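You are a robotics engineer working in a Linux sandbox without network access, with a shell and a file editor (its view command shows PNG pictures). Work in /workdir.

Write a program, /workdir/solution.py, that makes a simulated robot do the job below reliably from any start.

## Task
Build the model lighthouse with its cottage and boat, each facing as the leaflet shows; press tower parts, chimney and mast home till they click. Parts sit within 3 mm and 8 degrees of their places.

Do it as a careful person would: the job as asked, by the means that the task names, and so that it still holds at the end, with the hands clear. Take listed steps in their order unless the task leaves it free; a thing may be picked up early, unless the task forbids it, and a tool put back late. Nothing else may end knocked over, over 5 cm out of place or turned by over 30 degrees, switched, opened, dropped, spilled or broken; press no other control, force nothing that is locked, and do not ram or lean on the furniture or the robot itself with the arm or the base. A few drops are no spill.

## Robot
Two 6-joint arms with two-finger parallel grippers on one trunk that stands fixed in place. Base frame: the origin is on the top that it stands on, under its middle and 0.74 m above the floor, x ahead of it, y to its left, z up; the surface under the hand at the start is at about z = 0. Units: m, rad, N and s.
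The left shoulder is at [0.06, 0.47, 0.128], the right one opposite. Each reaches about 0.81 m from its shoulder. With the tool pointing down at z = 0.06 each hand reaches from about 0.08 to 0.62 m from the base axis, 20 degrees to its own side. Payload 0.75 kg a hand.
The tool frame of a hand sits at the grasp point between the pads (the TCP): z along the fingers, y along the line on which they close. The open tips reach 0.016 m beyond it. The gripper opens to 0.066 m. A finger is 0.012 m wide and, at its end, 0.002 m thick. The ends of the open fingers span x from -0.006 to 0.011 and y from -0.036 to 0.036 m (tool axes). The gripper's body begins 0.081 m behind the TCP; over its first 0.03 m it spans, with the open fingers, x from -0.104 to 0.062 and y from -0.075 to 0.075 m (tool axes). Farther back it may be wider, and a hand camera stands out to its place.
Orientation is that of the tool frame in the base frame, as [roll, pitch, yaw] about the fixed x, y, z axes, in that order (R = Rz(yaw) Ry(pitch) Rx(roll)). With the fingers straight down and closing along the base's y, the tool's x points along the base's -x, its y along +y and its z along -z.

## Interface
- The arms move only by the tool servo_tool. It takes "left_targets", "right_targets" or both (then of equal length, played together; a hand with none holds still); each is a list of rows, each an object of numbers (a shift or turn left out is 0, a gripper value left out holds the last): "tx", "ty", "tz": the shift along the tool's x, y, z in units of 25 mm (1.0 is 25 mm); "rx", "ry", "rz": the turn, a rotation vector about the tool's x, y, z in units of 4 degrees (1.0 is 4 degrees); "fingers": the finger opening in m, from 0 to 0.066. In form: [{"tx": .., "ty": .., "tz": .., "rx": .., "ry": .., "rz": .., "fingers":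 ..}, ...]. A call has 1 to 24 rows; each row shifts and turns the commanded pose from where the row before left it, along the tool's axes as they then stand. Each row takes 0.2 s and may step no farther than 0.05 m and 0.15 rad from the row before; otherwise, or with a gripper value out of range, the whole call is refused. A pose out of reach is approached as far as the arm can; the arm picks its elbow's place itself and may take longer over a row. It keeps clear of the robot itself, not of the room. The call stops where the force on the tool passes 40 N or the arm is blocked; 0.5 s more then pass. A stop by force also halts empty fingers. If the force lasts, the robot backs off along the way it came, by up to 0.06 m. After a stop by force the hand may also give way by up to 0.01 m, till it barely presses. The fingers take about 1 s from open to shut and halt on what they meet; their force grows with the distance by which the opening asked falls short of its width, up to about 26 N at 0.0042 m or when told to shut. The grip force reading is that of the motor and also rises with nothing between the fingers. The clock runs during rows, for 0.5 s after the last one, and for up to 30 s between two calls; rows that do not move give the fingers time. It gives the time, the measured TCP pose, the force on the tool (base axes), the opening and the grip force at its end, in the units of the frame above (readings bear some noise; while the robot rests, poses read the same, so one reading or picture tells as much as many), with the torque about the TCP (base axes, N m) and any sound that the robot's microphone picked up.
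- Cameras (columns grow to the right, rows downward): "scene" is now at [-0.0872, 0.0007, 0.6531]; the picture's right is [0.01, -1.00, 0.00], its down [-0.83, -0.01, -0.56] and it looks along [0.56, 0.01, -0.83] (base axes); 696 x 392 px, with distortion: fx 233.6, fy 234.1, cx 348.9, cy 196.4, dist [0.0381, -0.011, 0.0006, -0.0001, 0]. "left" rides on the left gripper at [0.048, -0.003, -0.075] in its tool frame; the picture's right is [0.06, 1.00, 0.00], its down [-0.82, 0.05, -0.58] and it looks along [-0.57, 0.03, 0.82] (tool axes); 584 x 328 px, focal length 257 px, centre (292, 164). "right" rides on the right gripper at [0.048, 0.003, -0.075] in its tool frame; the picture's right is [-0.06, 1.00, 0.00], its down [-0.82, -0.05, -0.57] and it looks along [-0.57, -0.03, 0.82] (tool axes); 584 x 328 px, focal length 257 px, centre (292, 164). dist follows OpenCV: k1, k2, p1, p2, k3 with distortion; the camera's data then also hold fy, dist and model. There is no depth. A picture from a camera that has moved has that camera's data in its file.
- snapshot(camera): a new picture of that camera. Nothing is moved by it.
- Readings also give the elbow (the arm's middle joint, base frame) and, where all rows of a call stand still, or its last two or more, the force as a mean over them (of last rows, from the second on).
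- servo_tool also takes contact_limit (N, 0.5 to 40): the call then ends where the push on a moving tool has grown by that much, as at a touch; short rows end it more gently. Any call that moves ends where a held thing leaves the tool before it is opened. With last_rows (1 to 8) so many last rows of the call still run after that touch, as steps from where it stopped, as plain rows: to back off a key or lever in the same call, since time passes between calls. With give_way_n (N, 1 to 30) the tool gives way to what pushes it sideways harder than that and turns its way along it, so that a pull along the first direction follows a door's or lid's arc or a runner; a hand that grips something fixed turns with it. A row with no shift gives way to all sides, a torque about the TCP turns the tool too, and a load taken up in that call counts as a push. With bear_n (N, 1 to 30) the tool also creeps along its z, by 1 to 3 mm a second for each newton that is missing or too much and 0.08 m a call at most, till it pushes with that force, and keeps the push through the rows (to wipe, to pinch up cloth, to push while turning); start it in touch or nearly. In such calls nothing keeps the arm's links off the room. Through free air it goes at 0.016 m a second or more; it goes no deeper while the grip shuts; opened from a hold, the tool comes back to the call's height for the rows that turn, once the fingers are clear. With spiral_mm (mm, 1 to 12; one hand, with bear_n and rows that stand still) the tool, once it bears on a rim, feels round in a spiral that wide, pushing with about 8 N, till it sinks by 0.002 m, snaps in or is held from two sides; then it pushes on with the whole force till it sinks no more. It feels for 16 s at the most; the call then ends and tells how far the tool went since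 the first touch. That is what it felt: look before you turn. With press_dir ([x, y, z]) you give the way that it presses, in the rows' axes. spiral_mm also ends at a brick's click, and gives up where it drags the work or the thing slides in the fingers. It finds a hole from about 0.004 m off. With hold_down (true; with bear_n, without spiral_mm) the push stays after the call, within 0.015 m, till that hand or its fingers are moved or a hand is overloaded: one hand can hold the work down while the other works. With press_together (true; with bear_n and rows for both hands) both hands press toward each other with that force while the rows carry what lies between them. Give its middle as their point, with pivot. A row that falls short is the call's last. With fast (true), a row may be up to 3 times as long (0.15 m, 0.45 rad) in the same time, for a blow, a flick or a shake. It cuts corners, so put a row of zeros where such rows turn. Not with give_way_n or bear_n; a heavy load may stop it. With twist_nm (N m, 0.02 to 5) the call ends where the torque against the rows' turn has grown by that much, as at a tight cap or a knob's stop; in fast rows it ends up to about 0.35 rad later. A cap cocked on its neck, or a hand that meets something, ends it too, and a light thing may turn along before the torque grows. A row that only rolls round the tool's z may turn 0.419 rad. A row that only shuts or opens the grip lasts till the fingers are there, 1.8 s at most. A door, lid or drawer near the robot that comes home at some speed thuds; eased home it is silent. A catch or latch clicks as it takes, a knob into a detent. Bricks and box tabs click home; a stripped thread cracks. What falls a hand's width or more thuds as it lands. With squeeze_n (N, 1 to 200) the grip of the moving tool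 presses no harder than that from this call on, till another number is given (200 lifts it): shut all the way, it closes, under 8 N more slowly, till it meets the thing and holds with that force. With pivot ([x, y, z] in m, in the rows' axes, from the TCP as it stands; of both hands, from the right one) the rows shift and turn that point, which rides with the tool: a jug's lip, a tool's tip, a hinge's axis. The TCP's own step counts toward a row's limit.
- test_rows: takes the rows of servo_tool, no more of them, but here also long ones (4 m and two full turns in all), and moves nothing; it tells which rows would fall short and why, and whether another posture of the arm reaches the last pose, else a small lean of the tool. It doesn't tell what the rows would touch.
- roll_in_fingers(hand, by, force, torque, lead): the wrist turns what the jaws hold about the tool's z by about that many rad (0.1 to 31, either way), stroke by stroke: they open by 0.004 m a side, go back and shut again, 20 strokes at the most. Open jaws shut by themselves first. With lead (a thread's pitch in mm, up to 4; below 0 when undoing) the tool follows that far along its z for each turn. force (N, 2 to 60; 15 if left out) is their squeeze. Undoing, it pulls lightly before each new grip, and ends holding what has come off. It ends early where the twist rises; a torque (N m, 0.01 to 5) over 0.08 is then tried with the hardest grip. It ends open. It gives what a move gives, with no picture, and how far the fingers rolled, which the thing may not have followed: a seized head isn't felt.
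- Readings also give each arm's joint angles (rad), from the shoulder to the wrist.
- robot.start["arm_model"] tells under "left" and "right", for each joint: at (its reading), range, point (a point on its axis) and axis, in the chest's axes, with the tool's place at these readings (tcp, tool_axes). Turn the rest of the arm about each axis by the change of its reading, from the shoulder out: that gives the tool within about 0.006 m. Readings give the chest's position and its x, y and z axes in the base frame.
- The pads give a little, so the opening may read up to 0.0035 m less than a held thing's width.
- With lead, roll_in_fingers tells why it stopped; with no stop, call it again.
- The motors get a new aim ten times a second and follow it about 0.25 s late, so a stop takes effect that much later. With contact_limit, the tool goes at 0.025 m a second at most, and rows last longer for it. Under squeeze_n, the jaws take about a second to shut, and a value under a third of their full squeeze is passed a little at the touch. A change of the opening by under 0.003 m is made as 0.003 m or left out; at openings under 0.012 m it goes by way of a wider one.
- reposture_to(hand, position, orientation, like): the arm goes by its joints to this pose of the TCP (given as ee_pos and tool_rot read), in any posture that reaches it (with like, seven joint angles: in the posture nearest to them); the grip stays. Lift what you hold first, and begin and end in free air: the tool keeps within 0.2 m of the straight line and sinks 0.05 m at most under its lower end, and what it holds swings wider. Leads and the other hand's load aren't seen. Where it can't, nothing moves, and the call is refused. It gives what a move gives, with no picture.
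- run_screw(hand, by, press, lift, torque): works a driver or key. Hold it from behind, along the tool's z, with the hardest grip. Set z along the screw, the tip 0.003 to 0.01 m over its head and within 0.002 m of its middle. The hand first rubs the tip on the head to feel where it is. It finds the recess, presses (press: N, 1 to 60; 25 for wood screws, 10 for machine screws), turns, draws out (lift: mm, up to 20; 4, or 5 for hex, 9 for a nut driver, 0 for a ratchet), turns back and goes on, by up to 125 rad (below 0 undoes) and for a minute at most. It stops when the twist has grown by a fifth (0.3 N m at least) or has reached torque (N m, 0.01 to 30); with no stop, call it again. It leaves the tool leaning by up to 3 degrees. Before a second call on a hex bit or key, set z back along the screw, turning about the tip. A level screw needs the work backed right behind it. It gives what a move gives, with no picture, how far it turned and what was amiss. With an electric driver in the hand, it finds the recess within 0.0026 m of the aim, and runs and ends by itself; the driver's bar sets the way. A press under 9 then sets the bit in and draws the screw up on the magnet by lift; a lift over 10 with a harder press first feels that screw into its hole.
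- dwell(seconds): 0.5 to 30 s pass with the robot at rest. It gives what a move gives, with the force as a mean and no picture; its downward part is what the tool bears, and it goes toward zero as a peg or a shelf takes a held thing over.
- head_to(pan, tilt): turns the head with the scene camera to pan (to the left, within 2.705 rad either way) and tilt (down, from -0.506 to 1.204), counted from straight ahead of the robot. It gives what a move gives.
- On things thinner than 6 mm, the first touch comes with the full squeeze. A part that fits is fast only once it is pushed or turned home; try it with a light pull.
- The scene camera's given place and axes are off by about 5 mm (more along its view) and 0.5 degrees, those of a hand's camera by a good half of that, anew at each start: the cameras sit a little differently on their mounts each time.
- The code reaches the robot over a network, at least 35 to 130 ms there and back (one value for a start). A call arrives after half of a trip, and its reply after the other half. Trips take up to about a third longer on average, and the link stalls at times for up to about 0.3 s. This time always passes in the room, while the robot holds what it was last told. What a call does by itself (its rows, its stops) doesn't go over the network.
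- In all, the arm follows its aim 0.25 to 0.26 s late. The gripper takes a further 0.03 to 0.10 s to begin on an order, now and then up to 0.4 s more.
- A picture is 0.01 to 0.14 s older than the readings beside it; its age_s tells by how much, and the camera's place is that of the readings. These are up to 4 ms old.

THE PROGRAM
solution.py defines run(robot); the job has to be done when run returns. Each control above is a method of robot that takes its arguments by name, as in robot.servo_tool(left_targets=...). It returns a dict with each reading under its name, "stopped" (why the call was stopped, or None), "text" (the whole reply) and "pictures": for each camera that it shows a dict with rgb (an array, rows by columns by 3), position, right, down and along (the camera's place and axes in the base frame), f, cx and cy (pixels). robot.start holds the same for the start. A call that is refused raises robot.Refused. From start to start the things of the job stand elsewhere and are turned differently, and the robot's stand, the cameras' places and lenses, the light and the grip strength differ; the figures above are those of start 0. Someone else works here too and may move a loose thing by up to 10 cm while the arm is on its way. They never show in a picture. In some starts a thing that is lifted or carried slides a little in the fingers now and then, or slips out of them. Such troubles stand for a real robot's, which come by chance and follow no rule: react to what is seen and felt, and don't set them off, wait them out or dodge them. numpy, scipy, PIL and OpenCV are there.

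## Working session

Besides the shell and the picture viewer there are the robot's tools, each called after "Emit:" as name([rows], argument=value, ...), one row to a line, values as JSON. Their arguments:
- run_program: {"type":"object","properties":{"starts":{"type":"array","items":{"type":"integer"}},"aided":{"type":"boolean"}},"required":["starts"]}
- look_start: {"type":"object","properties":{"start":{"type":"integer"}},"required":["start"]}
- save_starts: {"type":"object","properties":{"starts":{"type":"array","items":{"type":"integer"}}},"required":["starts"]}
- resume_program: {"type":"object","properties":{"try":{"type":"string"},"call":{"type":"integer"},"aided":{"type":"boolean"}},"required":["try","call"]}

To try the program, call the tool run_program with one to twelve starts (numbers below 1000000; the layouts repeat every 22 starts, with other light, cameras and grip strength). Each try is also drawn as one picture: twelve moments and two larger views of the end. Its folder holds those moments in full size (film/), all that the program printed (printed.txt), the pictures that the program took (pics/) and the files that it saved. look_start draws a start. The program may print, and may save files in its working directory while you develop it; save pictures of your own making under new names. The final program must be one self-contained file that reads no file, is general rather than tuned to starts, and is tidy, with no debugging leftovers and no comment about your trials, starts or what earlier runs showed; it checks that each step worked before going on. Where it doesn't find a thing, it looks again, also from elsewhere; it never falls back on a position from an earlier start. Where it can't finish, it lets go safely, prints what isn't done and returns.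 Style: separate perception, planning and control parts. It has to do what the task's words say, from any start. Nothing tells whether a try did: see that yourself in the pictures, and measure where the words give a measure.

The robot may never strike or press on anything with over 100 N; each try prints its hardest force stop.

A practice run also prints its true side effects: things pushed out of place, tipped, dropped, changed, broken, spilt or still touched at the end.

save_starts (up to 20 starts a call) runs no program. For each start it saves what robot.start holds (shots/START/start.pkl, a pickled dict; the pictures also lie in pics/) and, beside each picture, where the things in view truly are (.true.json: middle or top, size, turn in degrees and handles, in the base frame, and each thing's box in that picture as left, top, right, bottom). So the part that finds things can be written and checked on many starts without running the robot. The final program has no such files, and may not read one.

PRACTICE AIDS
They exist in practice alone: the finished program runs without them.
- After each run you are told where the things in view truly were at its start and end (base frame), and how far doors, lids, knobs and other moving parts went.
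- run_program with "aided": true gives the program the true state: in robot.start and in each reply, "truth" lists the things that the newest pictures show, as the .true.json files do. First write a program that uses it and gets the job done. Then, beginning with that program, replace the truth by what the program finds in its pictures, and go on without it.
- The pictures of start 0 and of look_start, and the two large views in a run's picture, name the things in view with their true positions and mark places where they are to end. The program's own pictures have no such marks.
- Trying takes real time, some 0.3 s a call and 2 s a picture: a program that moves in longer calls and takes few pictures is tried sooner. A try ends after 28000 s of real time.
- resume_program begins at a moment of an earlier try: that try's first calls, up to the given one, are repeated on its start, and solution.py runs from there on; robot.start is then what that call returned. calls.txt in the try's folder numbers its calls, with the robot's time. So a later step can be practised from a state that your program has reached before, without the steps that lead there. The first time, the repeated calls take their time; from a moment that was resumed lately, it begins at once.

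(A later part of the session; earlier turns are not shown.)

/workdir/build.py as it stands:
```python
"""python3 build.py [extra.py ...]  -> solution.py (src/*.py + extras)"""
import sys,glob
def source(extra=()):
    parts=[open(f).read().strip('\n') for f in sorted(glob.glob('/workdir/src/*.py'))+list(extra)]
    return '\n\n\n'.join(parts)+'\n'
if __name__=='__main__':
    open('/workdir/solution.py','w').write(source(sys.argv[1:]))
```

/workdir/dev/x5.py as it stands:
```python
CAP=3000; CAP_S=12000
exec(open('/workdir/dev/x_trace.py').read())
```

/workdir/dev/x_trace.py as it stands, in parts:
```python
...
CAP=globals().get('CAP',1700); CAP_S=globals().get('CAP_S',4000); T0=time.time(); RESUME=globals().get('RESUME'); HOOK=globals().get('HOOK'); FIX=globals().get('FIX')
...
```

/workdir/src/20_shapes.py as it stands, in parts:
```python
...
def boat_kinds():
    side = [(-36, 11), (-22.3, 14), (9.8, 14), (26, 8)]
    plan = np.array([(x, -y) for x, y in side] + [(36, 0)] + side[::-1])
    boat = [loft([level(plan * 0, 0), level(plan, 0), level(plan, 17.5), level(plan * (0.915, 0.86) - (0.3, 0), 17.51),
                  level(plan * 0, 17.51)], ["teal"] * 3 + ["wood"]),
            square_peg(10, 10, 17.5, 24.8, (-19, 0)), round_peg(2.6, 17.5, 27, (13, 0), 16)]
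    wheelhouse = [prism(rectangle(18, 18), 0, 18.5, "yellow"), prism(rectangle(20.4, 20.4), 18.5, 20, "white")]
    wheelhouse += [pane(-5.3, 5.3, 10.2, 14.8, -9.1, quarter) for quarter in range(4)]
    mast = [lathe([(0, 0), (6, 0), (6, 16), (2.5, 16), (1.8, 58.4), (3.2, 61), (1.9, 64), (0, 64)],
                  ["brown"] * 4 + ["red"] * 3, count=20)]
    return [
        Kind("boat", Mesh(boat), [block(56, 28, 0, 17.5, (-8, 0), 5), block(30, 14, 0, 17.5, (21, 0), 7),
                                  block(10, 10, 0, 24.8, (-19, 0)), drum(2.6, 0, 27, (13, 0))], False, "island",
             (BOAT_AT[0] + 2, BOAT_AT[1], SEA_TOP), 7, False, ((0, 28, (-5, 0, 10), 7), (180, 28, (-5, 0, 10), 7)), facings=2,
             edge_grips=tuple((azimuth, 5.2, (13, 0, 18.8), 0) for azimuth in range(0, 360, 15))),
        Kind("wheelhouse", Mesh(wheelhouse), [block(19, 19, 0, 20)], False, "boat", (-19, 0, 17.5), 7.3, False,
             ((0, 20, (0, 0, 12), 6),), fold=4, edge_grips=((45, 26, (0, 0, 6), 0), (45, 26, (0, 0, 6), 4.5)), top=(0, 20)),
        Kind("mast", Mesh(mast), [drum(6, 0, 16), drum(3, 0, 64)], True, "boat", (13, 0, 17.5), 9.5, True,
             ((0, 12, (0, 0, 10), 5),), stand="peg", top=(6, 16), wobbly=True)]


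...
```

```bash
cd /workdir; python3 dev/sm.py 044_start81; grep -n "" runs/044_start81/log.txt | sed -n 1,135p | cut -d: -f2- | cut -c1-130 | grep -v "creep.*op 4"
```

```text
# 044_start81
  1205 wheelhouse L48 > 47 x0 p0  [T1232 the fingers no longer hold the wheelhouse properly]
  1232 back off  
  1235 set_down wheelhouse left exact w26 lean 48  
  1258 examine wheelhouse   0.75 True
  1262 wheelhouse L48 > 47 x1 p0 
  1312 inspect wheelhouse   True [-0.0 -0.4 0.5 | -1.1 -1.3 -0.0] [-0.0 -0.4 0.5 | -1.1 -1.3 -0.0]
  1322 mast L45 > 45 x1 p6  snap
  1375 review  
== 1205 pick wheelhouse left exact w26 lean 48 at [0.495 0.244 0.027] q [ 0.28  0.44  1.93  1.24  0.67 -1.96]
    1206 grip e[-1.5 0.1 -3.1] lag -3 -10 -5 5 6 0 F 3 -1 1 op 42.1 
    1208 travel e[1.2 0.6 0.8] lag -1 -29 0 5 -3 -3 F 11 -3 -2 op 42.1 
  look 1209 l islan 0.80 ft 0.86 wheel 0.81 
  look 1212 l islan 0.80 ft 0.83 wheel 0.87 
  look 1216 l ft 0.92 wheel 0.86 
  look 1221 l ft 0.93 wheel 0.85 
    1224 grip e[1.0 -0.3 0.8] lag 1 -4 -2 -7 0 9 F 4 -1 3 op 27.0 
    1225 creep e[-1.4 1.5 -4.1] lag 2 -28 -5 4 1 -5 F 4 -1 -7 op 27.0 
    1226 creep e[-1.8 0.6 -3.5] lag 2 -30 -11 -4 3 8 F 3 -2 -7 op 27.0 
    1227 creep e[-2.4 0.4 -2.7] lag 2 -31 -12 2 0 4 F -0 -2 -6 op 27.0 
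    1228 creep e[-1.0 0.2 -0.1] lag 2 -29 -14 0 0 3 F 2 -0 -7 op 27.0 
  look 1230 l wheel 0.82 
== 1230 fit wheelhouse left exact w26 lean 47 at [ 0.616 -0.007  0.058] q [ 0.73  1.08  0.59 -0.01  0.68 -0.09]
    1232 travel e[-0.6 -1.6 -0.7] lag 0 -9 -12 1 -2 0 F -14 13 -0 op 19.1  rel[-21.7 18.5 47.8] tilt 0.3
TROUBLE 1232 the fingers no longer hold the wheelhouse properly
== 1232 back off
    1233 cmd e[-0.2 0.1 -0.3] lag 0 -19 -5 3 -2 -4 F 1 -1 -2 op 19.1  rel[-22.0 18.6 47.5] tilt 0.2
    1234 grip e[-0.2 0.1 -0.3] lag 0 -19 -5 3 -2 -4 F 1 -0 -0 op 19.1  rel[-22.0 18.6 47.5] tilt 0.2
  look 1235 l wheel 0.45 
== 1235 set_down wheelhouse left exact w26 lean 48 at [0.686 0.305 0.029] q [ 0.15  0.81  1.22  0.86  0.65 -1.38]
    1237 travel e[-1.9 1.2 -5.7] lag 0 -40 2 11 -8 -10 F 18 -3 -3 op 18.7 
  look 1238 l wheel 0.45 islan 0.86 ft 0.94 mast 0.84 
    1239 creep e[-2.4 1.3 -0.7] lag 1 -2 -11 5 0 0 F -0 1 4 op 18.7 
    1240 creep e[-3.1 1.0 -4.8] lag 1 -5 -17 11 -3 -6 F -12 3 3 op 18.7 
    1241 creep e[-1.0 0.2 -1.1] lag 1 -4 -14 14 -4 -8 F -13 3 2 op 18.7 
    1242 creep e[-1.0 -0.3 -1.1] lag 2 -5 -19 1 -4 0 F -13 2 3 op 18.7 
    1243 creep e[0.4 0.0 0.4] lag 2 -6 -13 4 -7 -5 F -12 2 3 op 18.7 
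    1244 creep e[1.5 0.2 1.8] lag 3 -7 -7 6 -8 -2 F -3 1 3 op 18.7 
    1245 creep e[1.7 0.1 2.1] lag 3 -8 -2 7 -10 -1 F -3 0 4 op 18.7 
    1246 lower0 e[-0.5 0.9 -4.7] lag 3 -4 -12 -1 4 6 F -8 1 3 op 18.7 
    1247 lower0 e[-0.4 -0.5 -1.9] lag 2 -5 -10 3 3 -2 F -14 2 5 op 18.7 
    1248 lower0 e[0.3 -0.1 -0.1] lag 3 -4 -4 9 0 -12 F -14 1 4 op 18.7 
    1249 lower3 e[0.3 -0.4 -0.2] lag 3 2 -6 0 4 1 F -9 1 7 op 18.7 
    1250 lower6 e[0.2 0.1 0.0] lag 4 6 1 -3 0 -10 F -9 3 9 op 18.7 
    1251 lower9 e[0.2 0.1 -0.3] lag 4 12 6 -7 1 -5 F -5 2 13 op 18.7 
    1252 cmd e[0.3 -0.3 0.0] lag 0 -21 -1 5 -2 -5 F 8 -0 -0 op 18.7 
    1253 grip e[-0.2 -0.4 -0.5] lag 0 -20 -5 -1 0 5 F 3 -1 0 op 41.8 
== 1258 examine wheelhouse [0.692 0.3   0.015]
    1259 grip e[-1.7 1.1 -7.3] lag 0 -42 4 1 -6 4 F 13 -2 -4 op 65.9 
    1261 travel e[-1.2 0.6 -1.1] lag 1 -6 -17 -2 6 2 F -18 6 -1 op 65.9 
  look 1262 l ft 0.94 
  recognised 0.75 True
  examined True 
== 1262 pick wheelhouse left exact w26 lean 48 at [0.688 0.301 0.027] q [ 0.36  0.74  1.35 -0.73  0.31  0.8 ]
    1263 grip e[-1.6 1.3 -1.3] lag 1 -7 -14 1 0 0 F -15 5 -0 op 41.8 
    1265 travel e[-0.7 -0.3 -4.0] lag 1 -36 -1 -1 -6 -1 F 15 -6 -4 op 41.8 
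  look 1266 l ft 0.94 mast 0.92 wheel 0.84 
  look 1269 l ft 0.95 mast 0.94 wheel 0.89 
  look 1273 l ft 0.97 wheel 0.86 
  look 1278 l ft 0.87 wheel 0.88 
    1281 grip e[-0.5 -0.0 -2.1] lag -3 -10 0 -10 -5 11 F -6 3 3 op 25.6 
    1282 creep e[-0.9 0.3 -7.6] lag -1 -35 -2 -13 2 13 F 5 -1 -6 op 25.6 
    1283 creep e[-2.4 1.3 -10.6] lag -1 -43 -8 -4 0 0 F 2 -0 -8 op 25.6 
    1284 creep e[-0.2 1.1 -2.7] lag -1 -41 -8 6 2 -7 F 6 -2 -8 op 25.6 
    1285 creep e[-1.3 1.4 -1.6] lag 0 -39 -12 3 0 -3 F 3 0 -7 op 25.6 
  look 1287 l wheel 0.81 
== 1287 fit wheelhouse left exact w26 lean 47 at [ 0.615 -0.006  0.055] q [ 0.73  1.07  0.59 -0.01  0.68 -0.09]
    1289 travel e[-1.5 -0.8 -3.6] lag 1 -13 -8 1 0 0 F 5 -5 3 op 25.6  rel[-22.7 19.4 45.3] tilt 0.5
  look 1290 l wheel 0.80 islan 0.77 boat 0.83 roof 0.73 
    1291 creep e[-2.5 -0.5 -1.7] lag 2 -5 -19 -11 3 13 F -16 14 -2 op 25.6  rel[-18.3 14.7 40.1] tilt 0.4
    1292 creep e[-0.7 -0.6 -0.4] lag 3 -10 -9 -19 -5 18 F -17 15 -1 op 25.6  rel[-11.3 9.5 34.5] tilt 0.4
    1293 creep e[0.4 1.5 -0.9] lag 3 -6 -19 -5 1 9 F -17 15 -1 op 25.6  rel[-4.8 6.7 27.2] tilt 0.3
    1294 creep e[0.1 1.3 -0.7] lag 4 -3 -26 -4 3 9 F -17 16 -0 op 25.6  rel[0.2 1.4 20.5] tilt 0.2
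  look 1295 l wheel 0.81 islan 0.84 boat 0.73 roof 0.82 
    1296 creep e[0.4 0.4 -0.7] lag 3 -8 -17 2 1 2 F -16 15 0 op 25.6  rel[0.5 0.4 16.6] tilt 0.2
    1297 creep e[-0.1 -1.3 3.6] lag 0 -8 -6 9 -5 -6 F -3 5 4 op 25.6  rel[0.0 -1.3 16.9] tilt 0.2
  look 1298 l wheel 0.79 islan 0.81 boat 0.72 roof 0.81 
    1299 lower0 e[-0.7 -1.0 -0.9] lag 0 -3 -13 2 2 -3 F 1 -3 5 op 25.6  rel[-0.6 -2.3 15.8] tilt 0.4
    1300 lower0 e[-0.1 -0.0 -6.3] lag -2 -20 8 4 -11 -5 F -18 16 0 op 25.6  rel[-0.7 -2.2 9.4] tilt 0.4
    1301 lower0 e[0.5 1.6 -3.0] lag -1 1 -6 3 1 -2 F -4 2 4 op 25.6  rel[-0.3 -0.6 6.4] tilt 0.4
    1302 lower0 e[0.5 -0.5 -0.7] lag -1 -12 12 2 -9 -2 F 3 -3 7 op 25.6  rel[0.2 -1.0 5.7] tilt 0.6
    1303 lower0 e[0.8 0.5 -1.1] lag 0 1 0 -2 5 -6 F 8 -8 10 op 25.6  rel[1.1 -0.6 4.6] tilt 0.7
    1304 lower0 e[0.2 -0.1 -0.0] lag 0 -6 8 0 0 -10 F -13 12 4 op 25.6  rel[1.3 -0.7 4.6] tilt 0.8
    1305 lower3 e[0.5 -0.1 -1.0] lag 2 7 -3 -8 13 -8 F 4 -2 11 op 25.6  rel[1.8 -0.9 3.6] tilt 1.0
  look 1306 l wheel 0.84 
    1307 grip e[4.0 4.4 -0.9] lag 8 9 -8 0 16 -15 F 10 -5 12 op 35.3 
    1308 creep e[2.8 5.2 -7.4] lag 12 -3 3 0 0 -20 F -12 12 5 op 35.3 
    1309 creep e[2.3 6.1 -12.7] lag 17 -36 -4 1 1 -10 F 16 -12 -2 op 35.3 
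    1310 creep e[-1.5 1.8 -12.3] lag 14 -44 -5 2 -2 1 F 22 -19 -3 op 35.3 
    1311 creep e[-5.0 -3.5 -5.7] lag 7 -47 -1 -1 -10 10 F 20 -18 -3 op 35.6 
== 1312 inspect wheelhouse
    1313 grip e[-0.8 1.0 -10.0] lag -1 -40 -7 3 -3 -2 F 16 -14 -2 op 65.5 
    1315 travel e[0.1 3.8 -8.3] lag 4 -40 -4 -2 0 4 F 18 -12 -3 op 65.5 
  look 1316 l islan 0.82 boat 0.69 cotta 0.90 
    1319 travel e[-4.1 1.2 3.2] lag -2 -15 -6 -2 6 0 F 10 1 4 op 65.5 
    1321 travel e[0.7 -0.5 0.5] lag 4 -4 -17 -7 0 4 F -8 -9 -2 op 65.9 
  look 1322 r islan 0.84 boat 0.58 wheel 0.83 ft 0.97 cotta 0.84 roof 0.79 chimn 0.73 
  examined True [-0.0 -0.4 0.5 | -1.1 -1.3 -0.0]
  sits wheelhouse True [-0.0 -0.4 0.5 | -1.1 -1.3 -0.0]
  accept [-0.0 -0.4 0.5 | -1.1 -1.3 -0.0] owed 0
== 1322 pick mast left exact w12 lean 45 at [0.687 0.167 0.024] q [ 0.56  0.95  0.92 -0.55  0.58  0.68]
    1324 travel e[-6.7 1.2 1.4] lag -2 -12 -11 0 -2 1 F -3 1 -5 op 65.9 
    1325 grip e[-4.9 2.2 2.8] lag -1 -15 -6 0 1 -1 F 5 -1 2 op 27.7 
    1327 travel e[0.2 -0.6 -1.8] lag 0 -13 -7 0 -9 -4 F -9 5 1 op 27.7 
  look 1328 l ft 0.92 mast 0.93 
    1329 creep e[-1.7 -1.8 -1.2] lag -2 -6 -20 8 0 -13 F -9 5 2 op 27.7 
    1330 creep e[-1.6 -1.3 -0.5] lag -3 -5 -20 4 -3 -6 F -10 7 2 op 27.7 
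  look 1331 l ft 0.96 mast 0.93 
    1332 creep e[-1.0 0.2 -1.2] lag -3 -4 -25 8 -2 -10 F -14 8 3 op 27.7 
    1333 creep e[1.6 -1.5 0.8] lag -3 -13 -6 2 -7 0 F -15 9 1 op 27.7 
    1334 creep e[0.4 -0.4 -1.2] lag -3 -14 -6 0 -8 2 F -9 5 2 op 27.7 
  look 1335 l ft 0.95 mast 0.93 
    1336 creep e[1.6 -1.0 3.1] lag -2 -12 -1 -3 -4 2 F 2 -2 4 op 27.7 
    1337 creep e[1.4 1.9 0.3] lag 1 -8 -6 -6 0 8 F -3 2 4 op 27.7 
    1338 creep e[1.4 2.4 -0.4] lag 4 -11 0 -7 -6 10 F -1 2 4 op 27.7 
    1339 creep e[1.0 1.4 0.4] lag 4 -11 3 -5 -10 6 F -0 1 4 op 27.7 
  look 1340 l ft 0.84 mast 0.92 
    1341 creep e[-0.2 0.8 -0.5] lag 3 -8 -5 4 -5 -5 F 3 -2 3 op 27.7 
```

```bash
cd /workdir; sed -i 's/edge_grips=((45, 26, (0, 0, 6), 0)/edge_grips=((45, 26, (0, 0, 4.5), 0)/' src/20_shapes.py; python3 dev/sm.py 042_start68 | cut -c1-220 | head -30; ls runs/042_start68/ck0[34]*; cat > dev/x9.py <<'E'
RESUME=('042_start68',401); CAP=640; CAP_S=1800
exec(open('/workdir/dev/x_trace.py').read())
E
python3 build.py dev/x9.py
```

```text
# 042_start68
  2 survey_table  
  38 examine wheelhouse   0.72 True
  43 examine foot   0.78 m-0 0.75 m20 m3144 True
  57 foot R15 > 15 x2 p9  snap
  120 wrr R15 > 15 x1 p18  holde@124:.37 holde@127:.38 snap
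  175 wwr R20 > 20 x1 p30  holde@182:.21 holde@186:.26 holde@191:.31
  235 inspect wwr   True [-0.5 -0.3 1.4 | -0.2 -0.3 0.0]
  242 press again wwr  
  242 wwr R20 top x1 p21  snap
  278 nrr R15 > 15 x1 p0  holde@285:.33 holde@289:.30 holde@294:.25!
  328 inspect nrr   True [-0.4 -0.2 1.2 | 0.4 -0.3 -0.0]
  335 press again nrr  
  335 nrr R25 top x1 p21  snap,pop snap
  372 nwr R20   [T399 the fingers no longer hold the nwr properly]
  399 back off  
  401 set_down nwr right exact w36 lean 20   nwr@404:.18! beaco@404:.00! [T408 something is in the way of the right hand]
  408 back off  
  415 set_down nwr right exact w36 lean 20   nwr@418:.13! beaco@418:.00! [T422 something is in the way of the right hand]
  422 back off  
  429 set_down nwr right exact w36 lean 20   nwr@432:.10! beaco@432:.00! [T435 something is in the way of the right hand]
  435 back off  
  442 set_down nwr right exact w36 lean 20   nwr@445:.12! beaco@445:.00! [T449 something is in the way of the right hand]
  449 back off  
  456 set_down nwr right exact w36 lean 20   nwr@459:.17! beaco@459:.00! [T463 something is in the way of the right hand]
  463 back off  
  470 set_down nwr right exact w36 lean 20   nwr@473:.27 beaco@473:.00! [T477 something is in the way of the right hand]
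  477 back off  
  484 set_down nwr right exact w36 lean 20   nwr@487:.27 beaco@487:.12! [T491 something is in the way of the right hand]
  491 back off  
runs/042_start68/ck0328.pkl
runs/042_start68/ck0372.pkl
runs/042_start68/ck0401.pkl
runs/042_start68/ck0415.pkl
runs/042_start68/ck0429.pkl
runs/042_start68/ck0442.pkl
runs/042_start68/ck0456.pkl
runs/042_start68/ck0470.pkl
runs/042_start68/ck0484.pkl
runs/042_start68/ck0498.pkl
```

Emit:
resume_program(try="042_start68", call=401)

```text
start 68: the program ran to its end; ended at 848 s after 240 calls; force stops 0; side effects: lh lamp is still touched; picture: runs/045_start68/film.png
truly, at the start (base frame, m): model island middle [0.509, -0.05, 0.02], turned 85.0 degrees; model beacon middle [0.625, -0.354, 0.02], turned 88.0 degrees; model cottage middle [0.507, 0.146, 0.022], turned 139.0 degrees; cottage roof middle [0.424, 0.234, 0.023], turned -95.0 degrees; model fishing boat middle [0.593, 0.303, 0.018], turned -155.0 degrees; wheelhouse middle [0.471, 0.326, 0.014], turned -14.0 degrees; tower foot middle [0.434, -0.274, 0.028], turned 73.0 degrees; wide red tower ring middle [0.522, -0.433, 0.026], turned 88.0 degrees; wide white tower ring middle [0.624, -0.277, 0.026], turned 88.0 degrees; narrow red tower ring middle [0.521, -0.348, 0.026], turned 88.0 degrees; narrow white tower ring middle [0.622, -0.432, 0.026], turned 88.0 degrees; tower gallery middle [0.422, -0.429, 0.015], turned 88.0 degrees; lantern glass middle [0.425, -0.349, 0.023], turned 88.0 degrees; lantern dome middle [0.529, -0.268, 0.024], turned 88.0 degrees; model chimney middle [0.588, 0.12, 0.011], turned -142.0 degrees; model mast middle [0.64, 0.16, 0.036], turned 90.0 degrees
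truly, at the end (base frame, m): model island middle [0.509, -0.05, 0.02], turned 85.0 degrees; model beacon middle [0.473, -0.125, 0.284], turned 92.0 degrees; model cottage middle [0.507, 0.146, 0.022], turned 139.0 degrees; cottage roof middle [0.424, 0.234, 0.023], turned -95.0 degrees; model fishing boat middle [0.593, 0.303, 0.018], turned -155.0 degrees; wheelhouse middle [0.471, 0.326, 0.014], turned -14.0 degrees; tower foot middle [0.485, -0.114, 0.054], turned 85.0 degrees; wide red tower ring middle [0.485, -0.114, 0.09], turned 132.0 degrees; wide white tower ring middle [0.485, -0.114, 0.124], turned 116.0 degrees; narrow red tower ring middle [0.485, -0.114, 0.158], turned 116.0 degrees; narrow white tower ring middle [0.485, -0.114, 0.192], turned 106.0 degrees; tower gallery middle [0.485, -0.114, 0.216], turned -177.0 degrees; lantern glass middle [0.424, -0.349, 0.023], turned 87.0 degrees; lantern dome middle [0.528, -0.269, 0.024], turned 87.0 degrees; model chimney middle [0.588, 0.12, 0.011], turned -142.0 degrees; model mast middle [0.64, 0.16, 0.036], turned 90.0 degrees
()
  File "solution.py", line 2143, in shoot
    return self.world.take(self.world.hear(self.robot.snapshot(camera=self.side))["pictures"][self.side], self.side)
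                                           ~~~~~~~~~~~~~~~~~~~^^^^^^^^^^^^^^^^^^
  File "<string>", line 15, in call
SystemError: dev cap

calls 641 real 337
```

```bash
cd /workdir; python3 dev/sm.py 045_start68 | cut -c1-220; python3 build.py dev/x5.py
```

```text
# 045_start68
  402 set_down nwr right exact w36 lean 27  
  425 examine nwr   0.80 True
  429 nwr R30 > 30 x1 p0 
  482 inspect nwr   True [-0.2 -0.2 1.2 | -0.2 -1.0 0.2]
  492 press again nwr  
  492 nwr R30 top x1 p18  snap
  527 gallery R25 > 25 x1 p0 
  575 inspect gallery   True [-0.1 -0.3 1.3 | 0.1 0.2 0.0]
  581 press again gallery  
  581 gallery R29 top x1 p9  snap
  611 beacon R30 > 29 x0 p0  EXC SystemError: dev cap EXC SystemError: dev cap
```

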